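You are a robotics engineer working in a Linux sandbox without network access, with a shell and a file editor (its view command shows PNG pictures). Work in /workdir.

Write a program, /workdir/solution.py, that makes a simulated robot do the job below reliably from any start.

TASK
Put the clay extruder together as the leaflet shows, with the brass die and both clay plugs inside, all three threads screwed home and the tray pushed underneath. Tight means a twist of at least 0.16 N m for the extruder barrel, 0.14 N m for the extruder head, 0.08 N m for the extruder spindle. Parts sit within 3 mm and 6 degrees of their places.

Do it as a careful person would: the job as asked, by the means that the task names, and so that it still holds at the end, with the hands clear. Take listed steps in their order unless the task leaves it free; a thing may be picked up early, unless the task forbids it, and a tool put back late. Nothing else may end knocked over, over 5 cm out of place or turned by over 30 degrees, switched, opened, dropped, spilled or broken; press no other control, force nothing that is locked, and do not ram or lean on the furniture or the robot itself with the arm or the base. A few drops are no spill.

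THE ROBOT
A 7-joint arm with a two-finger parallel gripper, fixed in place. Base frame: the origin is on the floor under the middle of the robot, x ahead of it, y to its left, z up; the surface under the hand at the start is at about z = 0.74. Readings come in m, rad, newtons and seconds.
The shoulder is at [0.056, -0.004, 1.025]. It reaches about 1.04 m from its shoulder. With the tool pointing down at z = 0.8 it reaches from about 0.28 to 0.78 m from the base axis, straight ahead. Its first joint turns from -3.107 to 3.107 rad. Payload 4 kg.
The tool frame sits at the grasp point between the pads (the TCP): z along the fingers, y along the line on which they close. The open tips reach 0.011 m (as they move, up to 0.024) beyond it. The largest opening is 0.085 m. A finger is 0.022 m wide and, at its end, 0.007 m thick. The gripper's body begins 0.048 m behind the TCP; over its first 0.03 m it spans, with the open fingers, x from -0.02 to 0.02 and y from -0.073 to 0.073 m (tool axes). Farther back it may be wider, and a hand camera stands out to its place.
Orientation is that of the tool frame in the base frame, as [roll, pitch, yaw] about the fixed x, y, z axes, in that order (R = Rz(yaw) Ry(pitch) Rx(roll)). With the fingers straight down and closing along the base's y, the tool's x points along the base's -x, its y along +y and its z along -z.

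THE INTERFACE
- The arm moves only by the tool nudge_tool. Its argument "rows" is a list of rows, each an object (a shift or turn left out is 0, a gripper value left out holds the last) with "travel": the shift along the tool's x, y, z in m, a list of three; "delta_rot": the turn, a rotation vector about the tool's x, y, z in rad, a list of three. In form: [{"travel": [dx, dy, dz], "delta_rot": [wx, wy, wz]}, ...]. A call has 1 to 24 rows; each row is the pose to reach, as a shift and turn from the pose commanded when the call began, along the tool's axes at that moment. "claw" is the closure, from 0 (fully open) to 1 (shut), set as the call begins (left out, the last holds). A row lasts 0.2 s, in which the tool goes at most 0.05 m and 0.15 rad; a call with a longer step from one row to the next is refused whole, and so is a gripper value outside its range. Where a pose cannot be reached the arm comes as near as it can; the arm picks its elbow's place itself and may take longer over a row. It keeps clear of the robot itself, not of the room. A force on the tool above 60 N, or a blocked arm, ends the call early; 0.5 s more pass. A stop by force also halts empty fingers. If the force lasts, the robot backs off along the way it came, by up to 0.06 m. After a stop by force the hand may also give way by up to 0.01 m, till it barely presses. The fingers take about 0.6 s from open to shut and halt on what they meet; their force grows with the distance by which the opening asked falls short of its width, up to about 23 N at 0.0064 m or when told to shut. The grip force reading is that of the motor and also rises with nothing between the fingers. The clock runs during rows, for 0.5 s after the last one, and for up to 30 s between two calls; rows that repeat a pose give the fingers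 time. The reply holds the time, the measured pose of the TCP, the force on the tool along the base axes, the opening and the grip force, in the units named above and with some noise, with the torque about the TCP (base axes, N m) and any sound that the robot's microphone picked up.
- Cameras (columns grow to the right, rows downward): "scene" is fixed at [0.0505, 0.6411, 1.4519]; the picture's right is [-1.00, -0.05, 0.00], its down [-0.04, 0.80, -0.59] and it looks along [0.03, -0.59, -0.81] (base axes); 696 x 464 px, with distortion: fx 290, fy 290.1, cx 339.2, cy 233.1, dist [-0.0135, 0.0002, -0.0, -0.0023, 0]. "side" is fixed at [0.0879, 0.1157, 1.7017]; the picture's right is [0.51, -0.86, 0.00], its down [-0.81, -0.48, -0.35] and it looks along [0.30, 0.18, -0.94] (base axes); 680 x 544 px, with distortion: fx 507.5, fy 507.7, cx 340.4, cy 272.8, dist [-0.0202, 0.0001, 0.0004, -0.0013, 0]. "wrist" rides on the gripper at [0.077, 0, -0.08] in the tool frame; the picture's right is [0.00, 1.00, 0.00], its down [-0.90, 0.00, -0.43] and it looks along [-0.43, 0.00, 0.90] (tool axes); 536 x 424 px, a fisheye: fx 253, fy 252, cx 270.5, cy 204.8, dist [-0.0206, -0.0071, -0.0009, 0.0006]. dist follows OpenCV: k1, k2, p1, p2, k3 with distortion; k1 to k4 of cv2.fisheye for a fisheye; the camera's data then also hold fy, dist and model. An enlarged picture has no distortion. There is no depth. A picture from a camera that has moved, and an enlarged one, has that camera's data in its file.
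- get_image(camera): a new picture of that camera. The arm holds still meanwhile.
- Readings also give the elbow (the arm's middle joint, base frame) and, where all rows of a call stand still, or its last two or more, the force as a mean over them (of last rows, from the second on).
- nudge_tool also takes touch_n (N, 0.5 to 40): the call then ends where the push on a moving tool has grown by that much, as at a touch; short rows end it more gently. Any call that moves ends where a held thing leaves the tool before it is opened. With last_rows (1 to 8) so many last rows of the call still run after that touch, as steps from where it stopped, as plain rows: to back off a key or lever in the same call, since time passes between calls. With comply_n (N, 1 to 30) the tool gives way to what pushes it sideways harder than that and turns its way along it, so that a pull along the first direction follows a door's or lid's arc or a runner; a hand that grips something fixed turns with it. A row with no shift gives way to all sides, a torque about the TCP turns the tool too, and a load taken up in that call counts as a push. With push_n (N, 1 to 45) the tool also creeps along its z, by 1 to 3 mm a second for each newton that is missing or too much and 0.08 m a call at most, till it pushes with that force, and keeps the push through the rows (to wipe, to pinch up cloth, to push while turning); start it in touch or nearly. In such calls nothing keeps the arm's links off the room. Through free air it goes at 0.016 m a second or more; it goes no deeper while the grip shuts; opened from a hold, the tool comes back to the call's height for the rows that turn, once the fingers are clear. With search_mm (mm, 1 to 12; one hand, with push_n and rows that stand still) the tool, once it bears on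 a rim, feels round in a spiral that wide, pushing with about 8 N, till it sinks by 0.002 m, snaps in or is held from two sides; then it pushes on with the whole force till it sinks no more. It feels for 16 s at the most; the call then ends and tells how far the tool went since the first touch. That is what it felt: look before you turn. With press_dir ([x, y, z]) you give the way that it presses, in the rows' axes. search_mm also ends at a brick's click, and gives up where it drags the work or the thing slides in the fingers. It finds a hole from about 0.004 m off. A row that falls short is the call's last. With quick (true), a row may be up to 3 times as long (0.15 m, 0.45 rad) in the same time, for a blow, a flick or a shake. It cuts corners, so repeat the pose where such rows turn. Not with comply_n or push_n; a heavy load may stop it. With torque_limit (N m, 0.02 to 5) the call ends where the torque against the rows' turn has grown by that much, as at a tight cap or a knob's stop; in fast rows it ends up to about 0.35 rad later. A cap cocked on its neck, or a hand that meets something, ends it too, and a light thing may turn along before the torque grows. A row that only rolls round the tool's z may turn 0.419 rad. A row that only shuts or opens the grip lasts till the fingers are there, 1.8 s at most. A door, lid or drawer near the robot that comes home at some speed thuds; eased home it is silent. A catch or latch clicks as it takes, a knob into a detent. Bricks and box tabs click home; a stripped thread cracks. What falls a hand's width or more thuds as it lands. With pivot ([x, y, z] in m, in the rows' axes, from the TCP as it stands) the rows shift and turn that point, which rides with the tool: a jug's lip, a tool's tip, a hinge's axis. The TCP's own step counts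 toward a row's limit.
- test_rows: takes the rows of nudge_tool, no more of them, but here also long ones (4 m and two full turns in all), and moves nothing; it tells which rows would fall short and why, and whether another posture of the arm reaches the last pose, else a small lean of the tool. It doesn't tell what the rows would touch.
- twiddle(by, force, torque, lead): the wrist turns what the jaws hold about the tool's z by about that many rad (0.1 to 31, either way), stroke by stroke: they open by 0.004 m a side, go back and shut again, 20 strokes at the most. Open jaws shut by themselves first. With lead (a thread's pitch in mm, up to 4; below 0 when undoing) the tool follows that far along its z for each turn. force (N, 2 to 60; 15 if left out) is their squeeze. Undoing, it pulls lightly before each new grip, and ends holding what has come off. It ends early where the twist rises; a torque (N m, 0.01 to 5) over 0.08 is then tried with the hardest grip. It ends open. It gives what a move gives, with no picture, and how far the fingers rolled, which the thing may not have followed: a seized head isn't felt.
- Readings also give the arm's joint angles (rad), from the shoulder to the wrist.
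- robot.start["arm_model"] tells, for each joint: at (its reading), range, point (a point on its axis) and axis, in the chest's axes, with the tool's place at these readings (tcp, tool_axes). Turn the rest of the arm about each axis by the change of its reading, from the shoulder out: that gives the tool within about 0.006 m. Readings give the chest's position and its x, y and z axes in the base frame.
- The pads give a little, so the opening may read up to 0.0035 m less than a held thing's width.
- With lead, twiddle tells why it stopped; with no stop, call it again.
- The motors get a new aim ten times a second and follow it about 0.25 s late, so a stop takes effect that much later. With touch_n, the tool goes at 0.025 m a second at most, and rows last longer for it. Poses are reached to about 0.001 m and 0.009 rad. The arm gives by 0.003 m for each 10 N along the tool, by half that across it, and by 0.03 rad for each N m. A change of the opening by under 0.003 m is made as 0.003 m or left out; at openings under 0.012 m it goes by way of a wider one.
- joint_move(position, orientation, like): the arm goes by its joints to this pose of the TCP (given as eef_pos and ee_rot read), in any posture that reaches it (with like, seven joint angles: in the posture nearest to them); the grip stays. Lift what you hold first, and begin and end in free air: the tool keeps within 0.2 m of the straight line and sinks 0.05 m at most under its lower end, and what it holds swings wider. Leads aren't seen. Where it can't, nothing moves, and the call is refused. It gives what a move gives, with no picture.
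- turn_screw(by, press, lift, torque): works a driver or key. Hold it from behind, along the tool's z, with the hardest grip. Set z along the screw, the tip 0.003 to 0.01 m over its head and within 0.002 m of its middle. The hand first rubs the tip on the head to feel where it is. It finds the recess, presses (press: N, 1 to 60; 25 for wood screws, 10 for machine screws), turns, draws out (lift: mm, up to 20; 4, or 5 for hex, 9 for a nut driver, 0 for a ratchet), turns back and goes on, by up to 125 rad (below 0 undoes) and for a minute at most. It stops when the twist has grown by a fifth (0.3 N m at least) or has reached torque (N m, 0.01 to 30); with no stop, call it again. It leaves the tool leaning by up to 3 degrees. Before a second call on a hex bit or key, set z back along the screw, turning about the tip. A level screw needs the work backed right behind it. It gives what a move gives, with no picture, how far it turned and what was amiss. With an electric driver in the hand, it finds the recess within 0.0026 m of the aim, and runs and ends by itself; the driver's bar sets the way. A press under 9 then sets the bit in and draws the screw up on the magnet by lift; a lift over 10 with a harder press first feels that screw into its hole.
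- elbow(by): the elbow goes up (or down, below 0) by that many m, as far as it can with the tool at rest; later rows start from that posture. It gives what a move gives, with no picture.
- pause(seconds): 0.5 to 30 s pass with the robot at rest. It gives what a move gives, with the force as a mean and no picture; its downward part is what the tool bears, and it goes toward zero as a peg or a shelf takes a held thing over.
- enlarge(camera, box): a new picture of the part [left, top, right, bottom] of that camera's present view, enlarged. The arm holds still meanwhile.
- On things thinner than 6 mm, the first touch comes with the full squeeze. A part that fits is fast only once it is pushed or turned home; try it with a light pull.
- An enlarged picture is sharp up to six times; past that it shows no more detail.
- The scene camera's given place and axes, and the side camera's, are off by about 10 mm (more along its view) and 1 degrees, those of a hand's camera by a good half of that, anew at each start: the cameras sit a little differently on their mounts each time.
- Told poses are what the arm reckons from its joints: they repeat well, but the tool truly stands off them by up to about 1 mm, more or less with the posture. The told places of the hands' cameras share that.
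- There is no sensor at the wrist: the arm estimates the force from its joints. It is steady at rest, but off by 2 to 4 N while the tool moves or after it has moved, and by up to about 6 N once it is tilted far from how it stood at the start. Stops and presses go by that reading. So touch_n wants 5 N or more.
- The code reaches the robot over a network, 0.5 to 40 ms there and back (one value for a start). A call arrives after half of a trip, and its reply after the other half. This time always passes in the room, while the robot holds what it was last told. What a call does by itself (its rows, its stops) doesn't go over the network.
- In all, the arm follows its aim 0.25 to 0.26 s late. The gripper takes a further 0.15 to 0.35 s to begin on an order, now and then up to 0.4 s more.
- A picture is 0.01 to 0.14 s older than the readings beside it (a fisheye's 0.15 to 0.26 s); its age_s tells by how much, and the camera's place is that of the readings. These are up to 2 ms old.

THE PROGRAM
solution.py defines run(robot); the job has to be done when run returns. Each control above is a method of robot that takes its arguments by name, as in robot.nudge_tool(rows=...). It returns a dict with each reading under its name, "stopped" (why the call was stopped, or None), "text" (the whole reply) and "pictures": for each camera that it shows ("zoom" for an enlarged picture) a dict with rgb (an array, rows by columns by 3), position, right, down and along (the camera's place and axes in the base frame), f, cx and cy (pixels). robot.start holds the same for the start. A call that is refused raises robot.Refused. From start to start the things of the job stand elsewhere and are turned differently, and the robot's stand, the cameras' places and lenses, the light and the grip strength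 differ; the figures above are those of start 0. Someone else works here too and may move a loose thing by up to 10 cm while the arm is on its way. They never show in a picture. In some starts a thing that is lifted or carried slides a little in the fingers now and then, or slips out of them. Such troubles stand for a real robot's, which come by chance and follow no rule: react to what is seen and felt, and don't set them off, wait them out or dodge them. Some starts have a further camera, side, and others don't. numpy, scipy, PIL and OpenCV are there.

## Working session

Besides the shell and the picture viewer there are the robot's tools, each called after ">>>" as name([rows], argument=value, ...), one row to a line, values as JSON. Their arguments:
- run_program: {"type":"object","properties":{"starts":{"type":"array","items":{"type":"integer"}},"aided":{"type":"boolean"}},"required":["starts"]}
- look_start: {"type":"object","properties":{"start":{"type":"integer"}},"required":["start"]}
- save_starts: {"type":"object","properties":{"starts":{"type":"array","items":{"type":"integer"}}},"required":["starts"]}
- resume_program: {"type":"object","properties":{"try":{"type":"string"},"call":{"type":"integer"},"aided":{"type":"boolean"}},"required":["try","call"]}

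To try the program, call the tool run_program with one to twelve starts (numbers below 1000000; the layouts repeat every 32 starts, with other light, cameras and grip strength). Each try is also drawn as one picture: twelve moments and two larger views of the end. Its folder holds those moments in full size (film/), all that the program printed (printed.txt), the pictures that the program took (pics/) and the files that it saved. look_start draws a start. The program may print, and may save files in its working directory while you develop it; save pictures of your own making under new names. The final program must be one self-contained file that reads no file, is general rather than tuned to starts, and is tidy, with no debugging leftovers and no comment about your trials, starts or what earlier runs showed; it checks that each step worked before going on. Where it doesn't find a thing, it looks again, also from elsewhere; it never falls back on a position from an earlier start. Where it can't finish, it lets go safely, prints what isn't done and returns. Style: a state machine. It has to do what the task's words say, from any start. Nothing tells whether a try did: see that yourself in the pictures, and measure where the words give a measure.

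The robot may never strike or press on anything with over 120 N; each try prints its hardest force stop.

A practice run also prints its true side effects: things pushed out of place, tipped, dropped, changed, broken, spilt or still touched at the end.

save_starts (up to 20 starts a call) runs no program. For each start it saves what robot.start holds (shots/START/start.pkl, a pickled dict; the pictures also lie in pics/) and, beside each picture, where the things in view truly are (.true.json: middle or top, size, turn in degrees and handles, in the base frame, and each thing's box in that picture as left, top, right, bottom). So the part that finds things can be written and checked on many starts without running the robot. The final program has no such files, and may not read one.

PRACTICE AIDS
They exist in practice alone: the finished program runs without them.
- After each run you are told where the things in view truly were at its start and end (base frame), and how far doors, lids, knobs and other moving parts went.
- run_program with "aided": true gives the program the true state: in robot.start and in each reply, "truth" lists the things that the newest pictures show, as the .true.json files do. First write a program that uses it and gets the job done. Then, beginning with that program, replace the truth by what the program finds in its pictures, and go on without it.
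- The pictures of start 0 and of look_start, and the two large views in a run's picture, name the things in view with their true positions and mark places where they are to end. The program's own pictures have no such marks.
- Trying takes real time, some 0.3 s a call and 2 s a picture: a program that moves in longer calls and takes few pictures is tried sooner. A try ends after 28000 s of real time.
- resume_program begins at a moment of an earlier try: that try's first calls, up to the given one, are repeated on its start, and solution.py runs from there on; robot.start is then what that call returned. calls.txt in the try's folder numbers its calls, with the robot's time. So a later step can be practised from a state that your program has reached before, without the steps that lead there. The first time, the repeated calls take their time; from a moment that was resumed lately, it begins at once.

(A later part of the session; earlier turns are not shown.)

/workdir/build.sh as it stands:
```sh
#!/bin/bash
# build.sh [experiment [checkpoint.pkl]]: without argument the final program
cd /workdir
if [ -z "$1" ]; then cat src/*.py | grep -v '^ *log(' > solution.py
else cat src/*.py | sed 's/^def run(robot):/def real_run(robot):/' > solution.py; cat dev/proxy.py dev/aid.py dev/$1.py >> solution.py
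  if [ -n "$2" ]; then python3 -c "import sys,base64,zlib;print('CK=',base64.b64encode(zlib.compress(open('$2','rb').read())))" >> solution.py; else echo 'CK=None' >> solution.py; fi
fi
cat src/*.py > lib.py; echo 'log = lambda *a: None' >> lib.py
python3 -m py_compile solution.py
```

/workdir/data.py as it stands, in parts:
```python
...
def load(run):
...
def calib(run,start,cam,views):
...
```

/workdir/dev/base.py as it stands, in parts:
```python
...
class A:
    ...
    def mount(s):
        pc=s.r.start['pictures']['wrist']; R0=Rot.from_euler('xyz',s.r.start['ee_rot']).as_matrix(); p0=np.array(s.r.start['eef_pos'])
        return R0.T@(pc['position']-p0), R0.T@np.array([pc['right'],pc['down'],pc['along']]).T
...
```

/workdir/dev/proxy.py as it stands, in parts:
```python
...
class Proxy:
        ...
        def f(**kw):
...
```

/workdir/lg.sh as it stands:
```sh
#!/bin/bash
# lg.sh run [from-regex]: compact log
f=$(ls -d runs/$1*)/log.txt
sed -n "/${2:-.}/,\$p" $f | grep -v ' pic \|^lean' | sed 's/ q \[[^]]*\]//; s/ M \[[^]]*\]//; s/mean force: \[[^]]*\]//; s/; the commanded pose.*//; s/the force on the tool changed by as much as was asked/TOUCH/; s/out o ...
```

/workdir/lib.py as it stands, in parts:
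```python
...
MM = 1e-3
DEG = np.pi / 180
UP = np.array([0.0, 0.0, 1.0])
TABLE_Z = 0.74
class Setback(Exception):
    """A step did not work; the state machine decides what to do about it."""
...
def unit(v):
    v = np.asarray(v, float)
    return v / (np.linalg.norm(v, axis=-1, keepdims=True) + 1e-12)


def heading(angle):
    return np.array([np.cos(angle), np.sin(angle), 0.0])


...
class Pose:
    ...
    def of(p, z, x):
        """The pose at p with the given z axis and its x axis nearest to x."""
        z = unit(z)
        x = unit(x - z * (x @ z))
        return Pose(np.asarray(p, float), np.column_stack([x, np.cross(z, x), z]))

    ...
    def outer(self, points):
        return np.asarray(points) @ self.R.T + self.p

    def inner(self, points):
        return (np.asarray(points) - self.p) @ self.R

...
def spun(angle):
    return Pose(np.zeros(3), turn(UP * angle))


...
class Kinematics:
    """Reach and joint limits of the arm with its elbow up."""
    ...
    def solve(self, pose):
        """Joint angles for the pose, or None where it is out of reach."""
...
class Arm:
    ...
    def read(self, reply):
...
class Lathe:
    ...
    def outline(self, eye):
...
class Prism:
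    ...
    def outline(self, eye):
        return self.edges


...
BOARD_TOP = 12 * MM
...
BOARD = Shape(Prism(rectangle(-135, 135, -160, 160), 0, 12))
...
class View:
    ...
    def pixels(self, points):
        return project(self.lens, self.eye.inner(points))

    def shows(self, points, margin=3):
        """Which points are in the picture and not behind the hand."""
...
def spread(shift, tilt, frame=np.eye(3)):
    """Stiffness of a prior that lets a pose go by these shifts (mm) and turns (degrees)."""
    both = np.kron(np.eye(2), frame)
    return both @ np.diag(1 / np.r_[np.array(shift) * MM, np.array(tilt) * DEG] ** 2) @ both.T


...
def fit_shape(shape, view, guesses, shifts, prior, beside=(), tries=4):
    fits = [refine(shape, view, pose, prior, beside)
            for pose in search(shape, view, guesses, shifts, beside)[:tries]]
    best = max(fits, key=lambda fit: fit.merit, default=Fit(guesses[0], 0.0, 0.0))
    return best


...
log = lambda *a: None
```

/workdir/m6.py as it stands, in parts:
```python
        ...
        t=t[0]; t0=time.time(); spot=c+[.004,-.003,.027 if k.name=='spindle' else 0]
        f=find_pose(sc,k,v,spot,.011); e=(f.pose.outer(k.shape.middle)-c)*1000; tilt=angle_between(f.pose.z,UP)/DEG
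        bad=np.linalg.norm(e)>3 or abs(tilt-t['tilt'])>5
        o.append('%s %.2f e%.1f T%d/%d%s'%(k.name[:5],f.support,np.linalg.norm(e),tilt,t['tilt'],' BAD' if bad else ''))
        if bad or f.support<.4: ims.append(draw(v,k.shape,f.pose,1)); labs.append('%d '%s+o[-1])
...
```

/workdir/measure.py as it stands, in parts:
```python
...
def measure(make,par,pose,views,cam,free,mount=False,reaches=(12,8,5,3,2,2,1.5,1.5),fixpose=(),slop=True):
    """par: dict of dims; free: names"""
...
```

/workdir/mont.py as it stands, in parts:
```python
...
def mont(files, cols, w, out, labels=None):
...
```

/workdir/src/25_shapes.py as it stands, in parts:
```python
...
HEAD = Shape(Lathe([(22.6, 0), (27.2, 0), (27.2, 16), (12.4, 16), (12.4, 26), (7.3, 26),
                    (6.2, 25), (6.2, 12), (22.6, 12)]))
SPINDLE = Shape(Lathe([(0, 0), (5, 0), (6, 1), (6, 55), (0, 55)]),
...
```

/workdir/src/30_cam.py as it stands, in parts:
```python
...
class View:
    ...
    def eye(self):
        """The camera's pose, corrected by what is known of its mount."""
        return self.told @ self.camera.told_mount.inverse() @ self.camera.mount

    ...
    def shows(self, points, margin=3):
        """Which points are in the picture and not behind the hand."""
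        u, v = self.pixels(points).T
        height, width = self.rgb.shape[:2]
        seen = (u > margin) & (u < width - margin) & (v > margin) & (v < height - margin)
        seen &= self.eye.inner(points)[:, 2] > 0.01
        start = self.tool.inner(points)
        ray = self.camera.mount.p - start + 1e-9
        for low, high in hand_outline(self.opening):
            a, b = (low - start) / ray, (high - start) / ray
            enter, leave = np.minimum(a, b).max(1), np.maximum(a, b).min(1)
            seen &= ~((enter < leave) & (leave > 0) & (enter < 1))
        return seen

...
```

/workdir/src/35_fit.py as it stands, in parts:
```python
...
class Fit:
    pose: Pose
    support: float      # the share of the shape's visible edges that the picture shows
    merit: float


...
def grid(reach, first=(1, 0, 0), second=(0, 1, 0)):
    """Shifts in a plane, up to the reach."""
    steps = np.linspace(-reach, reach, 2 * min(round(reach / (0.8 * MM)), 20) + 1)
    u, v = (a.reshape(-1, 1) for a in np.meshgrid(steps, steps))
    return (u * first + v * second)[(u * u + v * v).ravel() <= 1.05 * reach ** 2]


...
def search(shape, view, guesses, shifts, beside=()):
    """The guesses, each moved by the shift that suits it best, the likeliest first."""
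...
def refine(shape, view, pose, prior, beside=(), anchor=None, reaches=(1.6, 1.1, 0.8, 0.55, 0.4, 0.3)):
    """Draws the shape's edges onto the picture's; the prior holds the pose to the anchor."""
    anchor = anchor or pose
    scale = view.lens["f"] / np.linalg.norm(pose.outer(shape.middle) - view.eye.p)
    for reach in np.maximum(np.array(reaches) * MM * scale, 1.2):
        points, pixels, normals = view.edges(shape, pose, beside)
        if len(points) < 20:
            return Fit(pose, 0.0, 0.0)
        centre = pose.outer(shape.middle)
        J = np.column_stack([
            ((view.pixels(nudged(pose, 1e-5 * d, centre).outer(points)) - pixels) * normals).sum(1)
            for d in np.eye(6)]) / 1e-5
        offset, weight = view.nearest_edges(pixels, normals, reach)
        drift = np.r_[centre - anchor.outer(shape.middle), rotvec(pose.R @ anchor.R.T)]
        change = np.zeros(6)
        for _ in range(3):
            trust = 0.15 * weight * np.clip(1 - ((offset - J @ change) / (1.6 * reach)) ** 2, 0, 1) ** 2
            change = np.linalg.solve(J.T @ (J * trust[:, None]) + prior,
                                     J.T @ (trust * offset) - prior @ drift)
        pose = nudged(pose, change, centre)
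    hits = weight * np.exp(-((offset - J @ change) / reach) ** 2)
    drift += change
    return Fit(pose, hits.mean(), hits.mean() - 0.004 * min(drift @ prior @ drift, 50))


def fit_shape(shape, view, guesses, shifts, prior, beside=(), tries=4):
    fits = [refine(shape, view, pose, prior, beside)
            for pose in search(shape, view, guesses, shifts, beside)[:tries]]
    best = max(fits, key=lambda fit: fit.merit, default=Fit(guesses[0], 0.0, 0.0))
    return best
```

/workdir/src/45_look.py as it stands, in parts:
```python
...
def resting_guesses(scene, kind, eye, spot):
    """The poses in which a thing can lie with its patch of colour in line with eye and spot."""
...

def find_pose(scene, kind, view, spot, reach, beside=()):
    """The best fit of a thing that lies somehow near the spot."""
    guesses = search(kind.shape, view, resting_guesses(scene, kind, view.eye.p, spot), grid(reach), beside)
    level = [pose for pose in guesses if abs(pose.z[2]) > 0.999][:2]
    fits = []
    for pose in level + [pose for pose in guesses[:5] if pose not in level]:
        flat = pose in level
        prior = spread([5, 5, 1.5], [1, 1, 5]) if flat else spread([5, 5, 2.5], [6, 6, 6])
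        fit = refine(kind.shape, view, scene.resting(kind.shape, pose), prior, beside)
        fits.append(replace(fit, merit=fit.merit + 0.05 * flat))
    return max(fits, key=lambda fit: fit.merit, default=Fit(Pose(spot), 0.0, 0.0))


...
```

View /workdir/v/a.png

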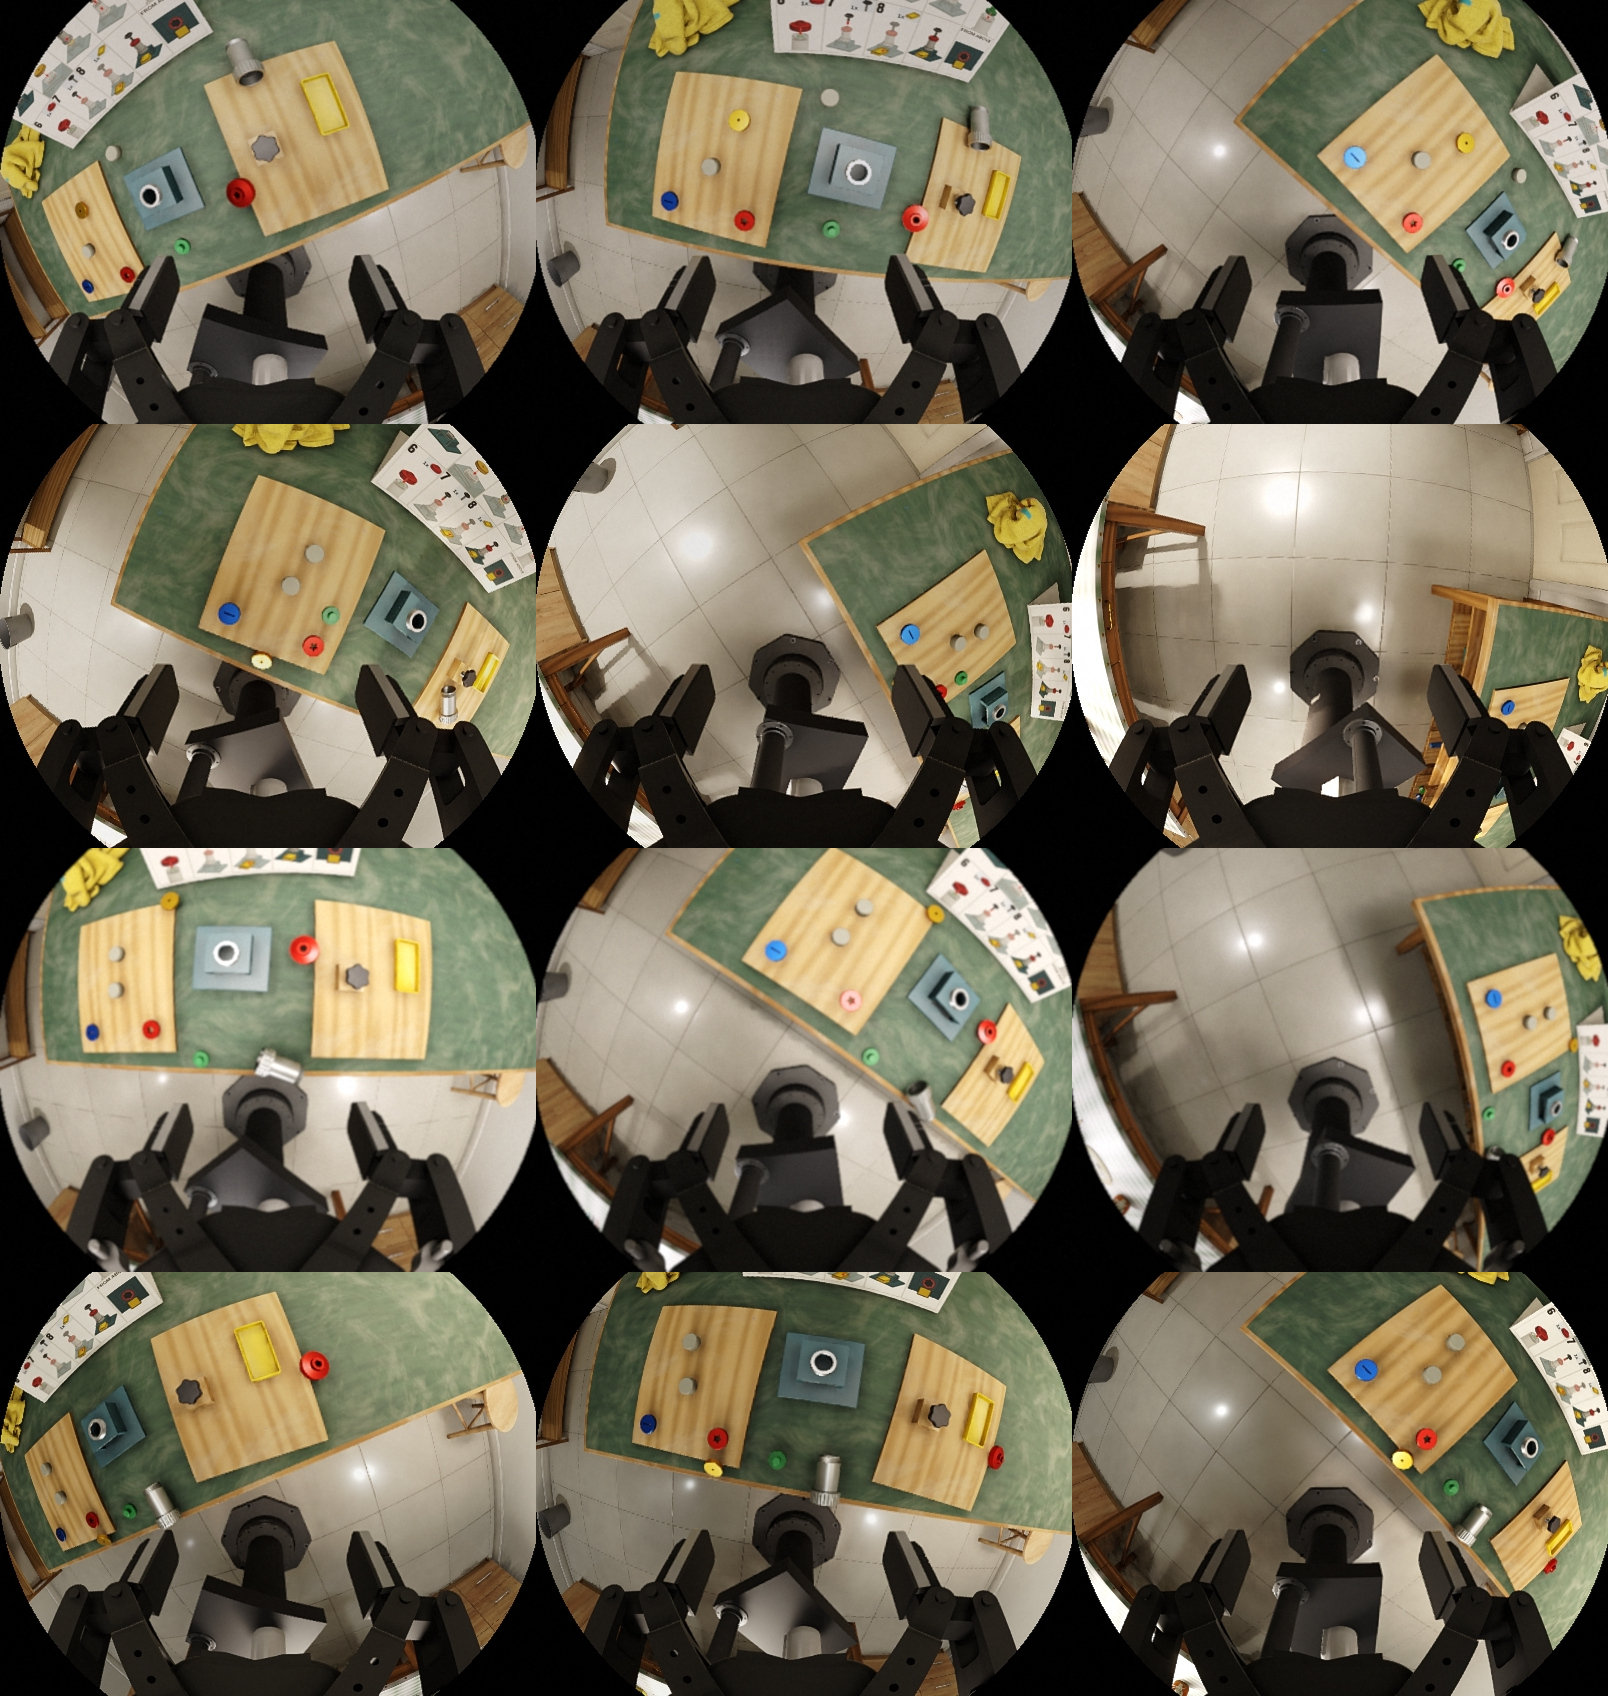

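```bash
cd /workdir && python3 - <<'E'
import re
def sub(f,a,b):
    s=open(f).read(); assert a in s,(f,a); open(f,'w').write(s.replace(a,b))
sub('src/35_fit.py','''    hits = weight * np.exp(-((offset - J @ change) / reach) ** 2)
    drift += change
    return Fit(pose, hits.mean(), hits.mean() - 0.004 * min(drift @ prior @ drift, 50))
''','''    hits = weight * np.exp(-((offset - J @ change) / reach) ** 2)
    _, cell = np.unique(pixels // (2 * MM * scale) @ [1, 1e4], return_inverse=True)
    shown = ndimage.maximum(hits, cell, np.arange(cell.max() + 1))
    drift += change
    return Fit(pose, hits.mean(), np.sum(shown - 0.4) - 0.4 * min(drift @ prior @ drift, 50))
''')
sub('src/35_fit.py','''    merit: float
''','''    merit: float        # grows with the length of the edges shown, falls with that of the others
''')
sub('src/35_fit.py','return Fit(pose, 0.0, 0.0)','return Fit(pose)')
sub('src/35_fit.py','''    best = max(fits, key=lambda fit: fit.merit, default=Fit(guesses[0], 0.0, 0.0))
    return best
''','''    return max(fits, key=lambda fit: fit.merit, default=Fit(guesses[0]))
''')
sub('src/35_fit.py','''    support: float      # the share of the shape's visible edges that the picture shows
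    merit: float        # grows''','''    support: float = 0.0    # the share of the shape's visible edges that the picture shows
    merit: float = -1e3     # grows''')
sub('src/30_cam.py','''        seen &= self.eye.inner(points)[:, 2] > 0.01
''','''        seen &= unit(self.tool.inner(points) - self.camera.mount.p) @ self.camera.mount.z > 0.53
''')
sub('src/45_look.py','''def find_pose(scene, kind, view, spot, reach, beside=()):
    """The best fit of a thing that lies somehow near the spot."""
    guesses = search(kind.shape, view, resting_guesses(scene, kind, view.eye.p, spot), grid(reach), beside)
    level = [pose for pose in guesses if abs(pose.z[2]) > 0.999][:2]''','''def find_pose(scene, kind, view, eye, spot, beside=()):
    """The best fit of a thing that lies somehow near the line from the eye to the spot."""
    reach = 6 * MM + 0.16 * kind.shape.size
    guesses = search(kind.shape, view, resting_guesses(scene, kind, eye, spot), grid(reach), beside)
    level = [pose for sign in (1, -1) for pose in [p for p in guesses if sign * p.z[2] > 0.999][:1]]''')
sub('src/45_look.py','fit.merit + 0.05 * flat','fit.merit + 3 * flat')
sub('src/45_look.py','default=Fit(Pose(spot), 0.0, 0.0))','default=Fit(Pose(spot)))')
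sub('src/25_shapes.py','(6.2, 25), (6.2, 12), (22.6, 12)]','(6.2, 25), (6.2, 10), (22.6, 10)]')
s=open('m6.py').read().replace('find_pose(sc,k,v,spot,.011)','find_pose(sc,k,v,v.eye.p,spot)').replace("'%s %.2f e%.1f T%d/%d%s'%(k.name[:5],f.support,","'%s %.2f m%d e%.1f T%d/%d%s'%(k.name[:5],f.support,f.merit,").replace('np.linalg.norm(e)>3 or','np.linalg.norm(e)>6 or')
open('m6.py','w').write(s)
E
./build.sh e8 && time python3 m6.py; python3 - <<'E'
import pickle
s=pickle.load(open('/workdir/shots/0/start.pkl','rb')); print(s['arm_model']['range'])
E
grep -B1 -h twidd runs/01[01]*/log.txt | grep -v pic | sed 's/ F \[.* q / q /' | cut -c1-260
```

```text
103 head 0.50 m44 e0.8 T20/20 | spind 0.91 m72 e4.8 T1/0 | barre 0.55 m48 e3.6 T105/106 | tray 0.86 m124 e3.4 T179/0 BAD | die 0.90 m80 e1.0 T0/0 | pisto 0.61 m62 e2.8 T0/0 | plug 0.71 m40 e2.5 T0/0 | other 0.77 m60 e2.2 T0/0 | plug 0.66 m40 e3.2 T0/0 | other 0.85 m53 e2.2 T5/0 BAD
108 die 0.89 m64 e2.1 T28/29 | other 0.75 m51 e1.1 T0/0 | spind 0.47 m28 e2.7 T0/0 | pisto 0.72 m73 e1.7 T0/0 | other 0.84 m61 e0.7 T0/0 | tray 0.59 m74 e3.1 T0/0 | plug 0.75 m42 e1.4 T0/0 | plug 0.76 m46 e1.0 T0/0
110 barre 0.52 m47 e2.4 T95/95 | spind 0.64 m49 e3.0 T0/0 | die 0.67 m59 e4.9 T0/0 | head 0.50 m28 e1.9 T15/15 | tray 0.84 m177 e4.6 T0/0 | plug 0.62 m45 e2.8 T0/0 | plug 0.60 m31 e2.6 T0/0 | other 0.81 m60 e2.0 T0/0 | pisto 0.55 m53 e2.2 T0/0 | other 0.79 m62 e2.3 T1/0
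111 head 0.51 m29 e5.8 T6/0 BAD | plug 0.62 m38 e3.5 T0/0 | barre 0.60 m62 e4.2 T94/95 | tray 0.78 m150 e2.6 T0/0 | spind 0.71 m57 e2.5 T0/0 | die 0.86 m75 e2.2 T35/35 | other 0.77 m53 e2.5 T0/0 | plug 0.71 m50 e3.1 T0/0 | pisto 0.70 m81 e3.1 T0/0 | other 0.83 m63 e2.9 T0/0
117 plug 0.72 m39 e2.8 T0/0 | barre 0.57 m54 e3.9 T95/95 | head 0.69 m85 e2.5 T0/0 | pisto 0.65 m51 e1.0 T1/0 | spind 0.59 m50 e4.0 T0/0 | tray 0.85 m179 e4.9 T1/0 | plug 0.61 m43 e3.2 T0/0 | other 0.86 m72 e1.9 T0/0 | die 0.79 m63 e2.7 T16/17 | other 0.81 m65 e2.6 T0/0
120 spind 0.65 m54 e1.0 T0/0 | head 0.54 m54 e1.4 T17/17 | tray 0.88 m165 e1.7 T0/0 | pisto 0.66 m63 e0.3 T0/0 | plug 0.69 m51 e1.7 T0/0 | barre 0.45 m29 e1.2 T95/95 | die 0.81 m67 e0.9 T36/37 | plug 0.68 m48 e1.3 T0/0 | other 0.82 m68 e1.2 T0/0 | other 0.82 m64 e1.0 T0/0
[[-3.05433, 3.05433], [-2.19911, 2.19911], [-3.05433, 3.05433], [0.03491, 2.53073], [-3.05433, 3.05433], [-2.04204, 2.04204], [-3.05433, 3.05433]]
CKPT head 75
#76 425.3 twidd 0 {'by': 20, 'lead': 1.5, 'torque': 0.22} [428.3 398.1 919.9] q [ 1.13  0.7   0.59  1.35 -0.43  1.22 -3.07] mean force: [0.36, -0.26, -1.07] | fingers rolled: 14.835 | strokes: 6
--
TRUTH {'name': 'extruder head', 'centre': [0.429, 0.398, 0.886], 'size': [0.055, 0.055, 0.026], 'yaw': -69.0, 'tilt': 0, 'foot_top_z': [0.873, 0.899]}
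#78 482.1 twidd 0 {'by': 20, 'lead': 1.5, 'torque': 0.22} [427.9 398.6 922.7] q [ 0.56  0.7  -0.44  1.32  0.27  1.18  0.6 ] mean force: [-0.37, 0.38, -2.08] | fingers rolled: 3.822 | strokes: 5 | stopped: the twist at the wrist rose to the torque asked for
--
CKPT spindle 104
#105 544.8 twidd 0 {'by': 20, 'lead': 1.5, 'torque': 0.13} [423.  401.1 968.9] q [ 0.9   0.59  0.08  1.3  -0.02  1.23 -0.05] mean force: [0.26, 0.19, -1.54] | heard: thud | fingers rolled: 5.411 | strokes: 2 | stopped: the grip shut on nothing
real	0m27.576s
user	0m28.767s
sys	0m1.083s
```

```bash
cd /workdir && ./lg.sh 011 '#84 ' 200 | head -50; grep -h -A1 -B3 twidd runs/009*/log.txt runs/010*/log.txt | grep '^#' | grep -v pic | sed 's/ F \[.* q / q /' | cut -c1-220
```

```text
#84 487.3 elbow 0 {'by': 0.3} [433.5 344. 947.9] F [0.6, 0.1, -1.8] w40.8 g0 OOR: row 1
plan 0.09194087982177734 0.00011459347208369784
#86 488.7 nudge 2 {'claw': 0.332} [433.4 344. 947.8] F [0.7, 0.2, -2.0] w56.8 g0 
#87 494.1 nudge 24 [525.2 242.5 888.6] F [-0.1, 1.5, -0.6] w56.8 g0 
#88 495.0 nudge 2 [529.4 236.6 886.2] F [-0.3, 1.5, -1.5] w56.8 g0 
#89 496.0 elbow 0 {'by': 0.3} [529.6 236.5 886.4] F [0.1, 1.2, -1.8] w56.8 g0 OOR: row 1
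refit spindle 0.09 [4.285 1.34 0.0943] tilt 1.2
#91 497.1 nudge 2 [533.7 238.8 860.5] F [-0.5, -1.5, -0.9] w56.8 g0 
#92 499.2 nudge 8 {'touch_n': 7.0} [534.1 239.2 825.6] F [1.5, 1.4, 0.9] w56.8 g0 
#93 501.0 nudge 2 {'claw': 1.0} [532.8 239.1 826. ] F [-1.1, 1.5, 0.1] w45.9 g23 
#94 502.3 nudge 4 [532.7 239.5 865.8] F [1.1, 0.5, -0.9] w45.9 g23 
hold spindle 0.07 [ 3.3495 -0.3279 3.304 ] axis [-0.0369 0.023 -0.9991] [-0.0105 0.0217 -0.9997]
#96 507.8 nudge 24 [504.1 285.9 865.4] F [-0.1, -1.2, -0.1] w45.9 g22 
#97 512.9 nudge 23 [ 428.2 398.9 1003.4] F [0.7, 0.4, -2.2] w45.9 g23 
#98 514.6 elbow 0 {'by': 0.3} [ 428. 398.8 1003.2] F [0.6, -0.8, -1.6] w45.9 g22 OOR: row 1
hold spindle 0.08 [0.1211 0.9432 2.208 ] axis [-0.0431 0.0052 -0.9991] [-0.0369 0.023 -0.9991]
refit barrel 0.12 [-5.1561 1.2938 0.2783] tilt 0.1
#101 515.9 nudge 3 [423.2 399.6 980.5] F [1.0, 0.3, -2.4] w45.9 g23 
#102 516.8 nudge 2 [423.5 399.9 980.1] F [1.2, 0.4, -2.4] w45.9 g23 
#103 518.9 nudge 11 {'touch_n': 7} [423.6 400.5 971.8] F [-0.5, -0.5, 0.9] w45.9 g22 stopped in row 8: TOUCH
INSERT spindle stopped in row 8: TOUCH
CKPT spindle 104
#105 544.8 twidd 0 {'by': 20, 'lead': 1.5, 'torque': 0.13} [423. 401.1 968.9] F [0.3, 0.2, -1.5] w0.0 g19 | heard: thud | fingers rolled: 5.411 | strokes: 2 | stopped: the grip shut on nothing
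TRUTH {'name': 'extruder spindle', 'centre': [0.607, 0.405, 0.755], 'size': [0.043, 0.046, 0.067], 'yaw': 18.0, 'tilt': 74, 'foot_top_z': [0.725, 0.785]}
#107 546.3 nudge 2 {'claw': 0.332} [423. 401.1 968.9] F [0.3, 0.1, -1.6] w57.1 g0 
#108 547.6 nudge 4 [ 420.5 401. 1028.6] F [0.3, -1.5, -2.3] w57.1 g0 
TRUTH [('extruder spindle', [0.607, 0.405, 0.755], 74, [0.725, 0.785])]
#110 549.0 nudge 4 [389.7 358.4 947.1] F [1.8, 1.3, -1.7] w57.1 g0 
CKPT tray 111
#80 105.1 nudge 2  [428.1 398.3 889.1] q [ 0.8   0.69 -0.03  1.39  0.02  1.06 -0.83] 
#81 106.0 nudge 2  [427.1 398.5 888. ] q [ 0.81  0.69 -0.03  1.39  0.02  1.06 -0.84] 
#82 167.8 twidd 0 {'by': 12.5, 'lead': 1.5, 'torque': 0.25} [428.  398.5 886.5] q [ 0.81  0.7  -0.02  1.38  0.01  1.07 -0.77] mean force: [-0.36, 0.71, -1.83] | fingers rolled: 12.497 | strokes: 6
#84 208.6 twidd 0 {'by': 12.5, 'lead': 1.5, 'torque': 0.25} [427.8 398.1 885.9] q [ 0.8   0.69 -0.02  1.39  0.    1.06 -0.77] mean force: [0.2, 0.62, -0.23] | fingers rolled: 5.986 | strokes: 5 | stopped: the twist at th
```

```bash
cd /workdir && grep -h '^#7[2-9]' runs/011*/log.txt | grep -v pic | sed 's/ F \[.* q / q /' | cut -c1-150; ls runs/011*/ | head -20; python3 - <<'E'
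import pickle,numpy as np
from lib import *
s=pickle.load(open('/workdir/shots/0/start.pkl','rb')); K=Kinematics(s)
P=Pose.of([.43,.4,.9],-UP,heading(.8)); print(K.solve(P),K.solve(P@spun(.5)))
E
```

```text
#72 360.3 nudge 3  [427.4 399.  926.8] q [ 0.75  0.66 -0.1   1.31  0.03  1.19 -1.14] 
#73 361.2 nudge 2  [427.4 397.9 927.4] q [ 0.75  0.66 -0.1   1.31  0.03  1.19 -1.14] 
#74 363.5 nudge 11 {'touch_n': 7} [428.2 398.2 919.1] q [ 0.75  0.67 -0.1   1.32  0.03  1.17 -1.14] stopped in row 9: the force on the tool changed by
#76 425.3 twidd 0 {'by': 20, 'lead': 1.5, 'torque': 0.22} [428.3 398.1 919.9] q [ 1.13  0.7   0.59  1.35 -0.43  1.22 -3.07] mean force: [0.36, -0.26, 
#78 482.1 twidd 0 {'by': 20, 'lead': 1.5, 'torque': 0.22} [427.9 398.6 922.7] q [ 0.56  0.7  -0.44  1.32  0.27  1.18  0.6 ] mean force: [-0.37, 0.38, 
calls.txt
ck_104_spindle.pkl
ck_111_tray.pkl
ck_27_plug.pkl
ck_52_piston.pkl
ck_75_head.pkl
film
film.png
log.txt
pics
printed.txt
shots.pkl
solution.py
[ 8.24214869e-01  6.79925053e-01 -0.00000000e+00  1.36127440e+00
  3.60644889e-05  1.10032242e+00 -2.41863562e-02] [ 8.24214869e-01  6.79925053e-01 -0.00000000e+00  1.36127440e+00
  6.97192344e-05  1.10034650e+00 -5.24201610e-01]
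```

```bash
cd /workdir && cat > src/47_chart.py <<'E'


# ---------------------------------------------------------------- charting the table by colour

# Tints (log red/green, log blue/green, brightness), from glare to shade.
PALETTE = {
    "table": [(-.12, -.24, -.05), (-.09, -.21, 0), (-.18, -.28, -.11), (-.2, -.25, -.2)],
    "wood": [(.11, -.32, .07), (.16, -.42, .04), (.22, -.5, -.04), (.32, -.62, -.12)],
    "teal": [(-.18, .01, -.01), (-.09, -.03, .02), (-.29, .05, -.1), (-.35, 0, -.3)],
    "yellow": [(.04, -.55, .09), (.08, -.8, .05), (.16, -1.15, -.01), (.28, -1.55, -.13)],
    "grey": [(0, 0, .14), (.03, -.13, .07), (.02, -.08, .02), (.07, -.08, -.04), (.08, -.06, -.12),
             (.05, 0, -.3)],
    "green": [(-.13, -.4, .03), (-.33, -.36, 0), (-.55, -.5, -.05), (-.9, -.75, -.15)],
    "red": [(.3, -.16, .04), (.7, -.28, -.05), (1.3, -.33, -.17)],
    "blue": [(-.45, .2, .06), (-.85, .6, -.08)]}


def colour_names(view):
    """The palette's name for each pixel, with table and wood taken as the light's measure."""
    logs = np.log(view.smooth + 8)
    a, b, light = logs[..., 0] - logs[..., 1], logs[..., 2] - logs[..., 1], logs.mean(2) / 4
    tints = np.dstack([a, b, light])
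    table = (a < -0.05) & (b < -0.1) & (light > 0.875)
    wood = (a > 0.05) & (a < 0.3) & (b > -0.65) & (b < -0.22) & (light > 1.15)
    if min(table.sum(), wood.sum()) > 500:
        tints -= (np.median(tints[table], 0) + np.median(tints[wood], 0)) / 2 - [0.01, -0.3, 0]
    else:
        tints -= [0, 0, 1.2]
    gaps = [np.min([((tints - np.float32(tint)) ** 2).sum(2) for tint in shades], 0)
            for shades in PALETTE.values()]
    return np.array(list(PALETTE))[np.argmin(gaps, 0)]


def disc(radius):
    return cv2.getStructuringElement(cv2.MORPH_ELLIPSE, (2 * round(radius / Chart.CELL) + 1,) * 2)


def patches(mask, least_radius, least_area):
    """The mask's connected patches, less what is thinner than the radius, the largest first."""
    opened = cv2.morphologyEx(mask.astype(np.uint8), cv2.MORPH_OPEN, disc(least_radius))
    _, labels, stats, _ = cv2.connectedComponentsWithStats(opened)
    areas = stats[1:, cv2.CC_STAT_AREA] * Chart.CELL ** 2
    return [Chart.GRID[labels == k + 1] for k in np.argsort(-areas) if areas[k] > least_area]


def outline_of(points):
    return cv2.convexHull(np.float32(points[:, :2]))[:, 0]


def depth_inside(outline, points):
    """How far the points lie inside a convex outline."""
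    sides = unit(np.roll(outline, -1, 0) - outline)
    inward = sides[:, ::-1] * [-1, 1]
    return (np.asarray(points)[..., :2] @ inward.T - (outline * inward).sum(1)).min(-1)


class Chart:
    """A wide view's colours, laid out on the plane of the boards' tops."""
    CELL = 3 * MM
    REACH = 1.2
    GRID = np.dstack(np.meshgrid(*[np.arange(-REACH, REACH, CELL)] * 2, [TABLE_Z + BOARD_TOP]))

    def __init__(self, view):
        self.view, self.eye = view, view.eye.p
        self.near = np.linalg.norm(self.GRID[..., :2] - self.eye[:2], axis=2)
        seen = self.near < 0.7
        seen[seen] = view.shows(self.GRID[seen])
        u, v = np.round(view.pixels(self.GRID[seen])).astype(int).T
        names = colour_names(view)[v, u]
        self.masks = {name: np.zeros_like(seen) for name in PALETTE}
        for name, mask in self.masks.items():
            mask[seen] = names == name

    @classmethod
    def area(cls, outline):
        cells = np.round((outline + cls.REACH) / cls.CELL).astype(np.int32)
        return cv2.fillConvexPoly(np.zeros(cls.GRID.shape[:2], np.uint8), cells, 1)

    def shadow(self, points):
        """The outline that the points cover on the chart."""
        rays = points - self.eye
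        return outline_of(self.eye + rays * ((TABLE_Z + BOARD_TOP - self.eye[2]) / rays[:, 2:]))

    def stand_spot(self):
        found = patches(self.masks["teal"], 9 * MM, 0.007)
        return np.r_[outline_of(found[0]).mean(0) / 3 + found[0].mean(0)[:2] * 2 / 3, TABLE_Z] if found else None


@dataclass
class Sighting:
    """A patch of colour that may be a part."""
    colour: str
    chart: Chart
    spot: np.ndarray
    area: float

    def covered_by(self, thing):
        return depth_inside(self.chart.shadow(thing.pose.outer(thing.shape.points)), self.spot) > -2 * MM


def anywhere(charts, colour):
    return np.any([chart.masks[colour] for chart in charts], 0)


def find_table(charts):
    found = patches(anywhere(charts, "table"), 9 * MM, 0.01)
    if not found:
        raise Setback("the table is not in view")
    return outline_of(np.vstack(found))


def find_boards(charts, table):
    boards = []
    for patch in patches(anywhere(charts, "wood") & (Chart.area(table) > 0), 15 * MM, 0.04):
        centre, (width, length), angle = cv2.minAreaRect(np.float32(patch[:, :2]))
        guess = Pose(np.r_[centre, TABLE_Z]) @ spun((angle + 90 * (width > length)) * DEG)
        view = min(charts, key=lambda chart: np.linalg.norm(chart.eye - guess.p)).view
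        guesses = [guess @ spun(step * DEG) for step in range(-6, 7, 2)]
        boards.append(fit_shape(BOARD, view, guesses, grid(0.02), spread([8, 8, 1], [0.2, 0.2, 3])).pose)
    return boards


def find_leaflet(chart, table, stand):
    """Points on the leaflet, which leans back from its foot, and the chart's area under it."""
    printed = ~(chart.masks["table"] | chart.masks["wood"]) & (Chart.area(table) > 0)
    paper = [patch for patch in patches(printed, 15 * MM, 0.012)
             if len(patch) < 3 * depth_inside(outline_of(patch), Chart.GRID[chart.masks["grey"]]).clip(0).astype(bool).sum()]
    return paper
E
cat > t2.py <<'E'
from measure import *
import sys,time
COL=dict(table=(40,80,40),wood=(120,170,210),teal=(160,140,0),yellow=(0,255,255),grey=(200,200,200),green=(0,255,0),red=(0,0,255),blue=(255,0,0))
def paint(ch):
    im=np.zeros(Chart.GRID.shape[:2]+(3,),np.uint8)
    for k,m in ch.masks.items(): im[m]=COL[k]
    return im
def crop(im): return im[310:770,330:790][::-1].copy()
if __name__=='__main__':
  ims=[]
  for s in (103,110,111,117,120):
    start,cam,views=load('012_start%d'%s); S=calib('012_%d'%s,start,cam,views)
    t=time.time(); charts=[Chart(v) for v in views if v.tag=='survey']; print(time.time()-t,[c.stand_spot()-S.p if c.stand_spot() is not None else None for c in charts])
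    ims+=[crop(paint(c)) for c in charts][:2]
  mont(ims[:9],3,520,'v/a.png')
E
./build.sh e8; python3 t2.py
```

```text
1.0631425380706787 [array([ 0.0026, -0.0033,  0.    ]), array([0.0018, 0.0049, 0.    ]), array([0.002 , 0.0051, 0.    ])]
0.9190714359283447 [array([-0.0017,  0.0106,  0.    ]), array([-0.0045,  0.0079,  0.    ]), array([-0.0047,  0.0086,  0.    ])]
0.8861360549926758 [array([0.0037, 0.0022, 0.    ]), array([-0.0039,  0.0008,  0.    ]), array([ 0.0002, -0.0059,  0.    ])]
0.8587262630462646 [array([ 0.0033, -0.0002,  0.    ]), array([-0.0125, -0.0006,  0.    ]), None]
0.8803915977478027 [array([ 0.0047, -0.0047,  0.    ]), array([-0.003 , -0.0007,  0.    ]), array([-0.01  , -0.0015,  0.    ])]
```

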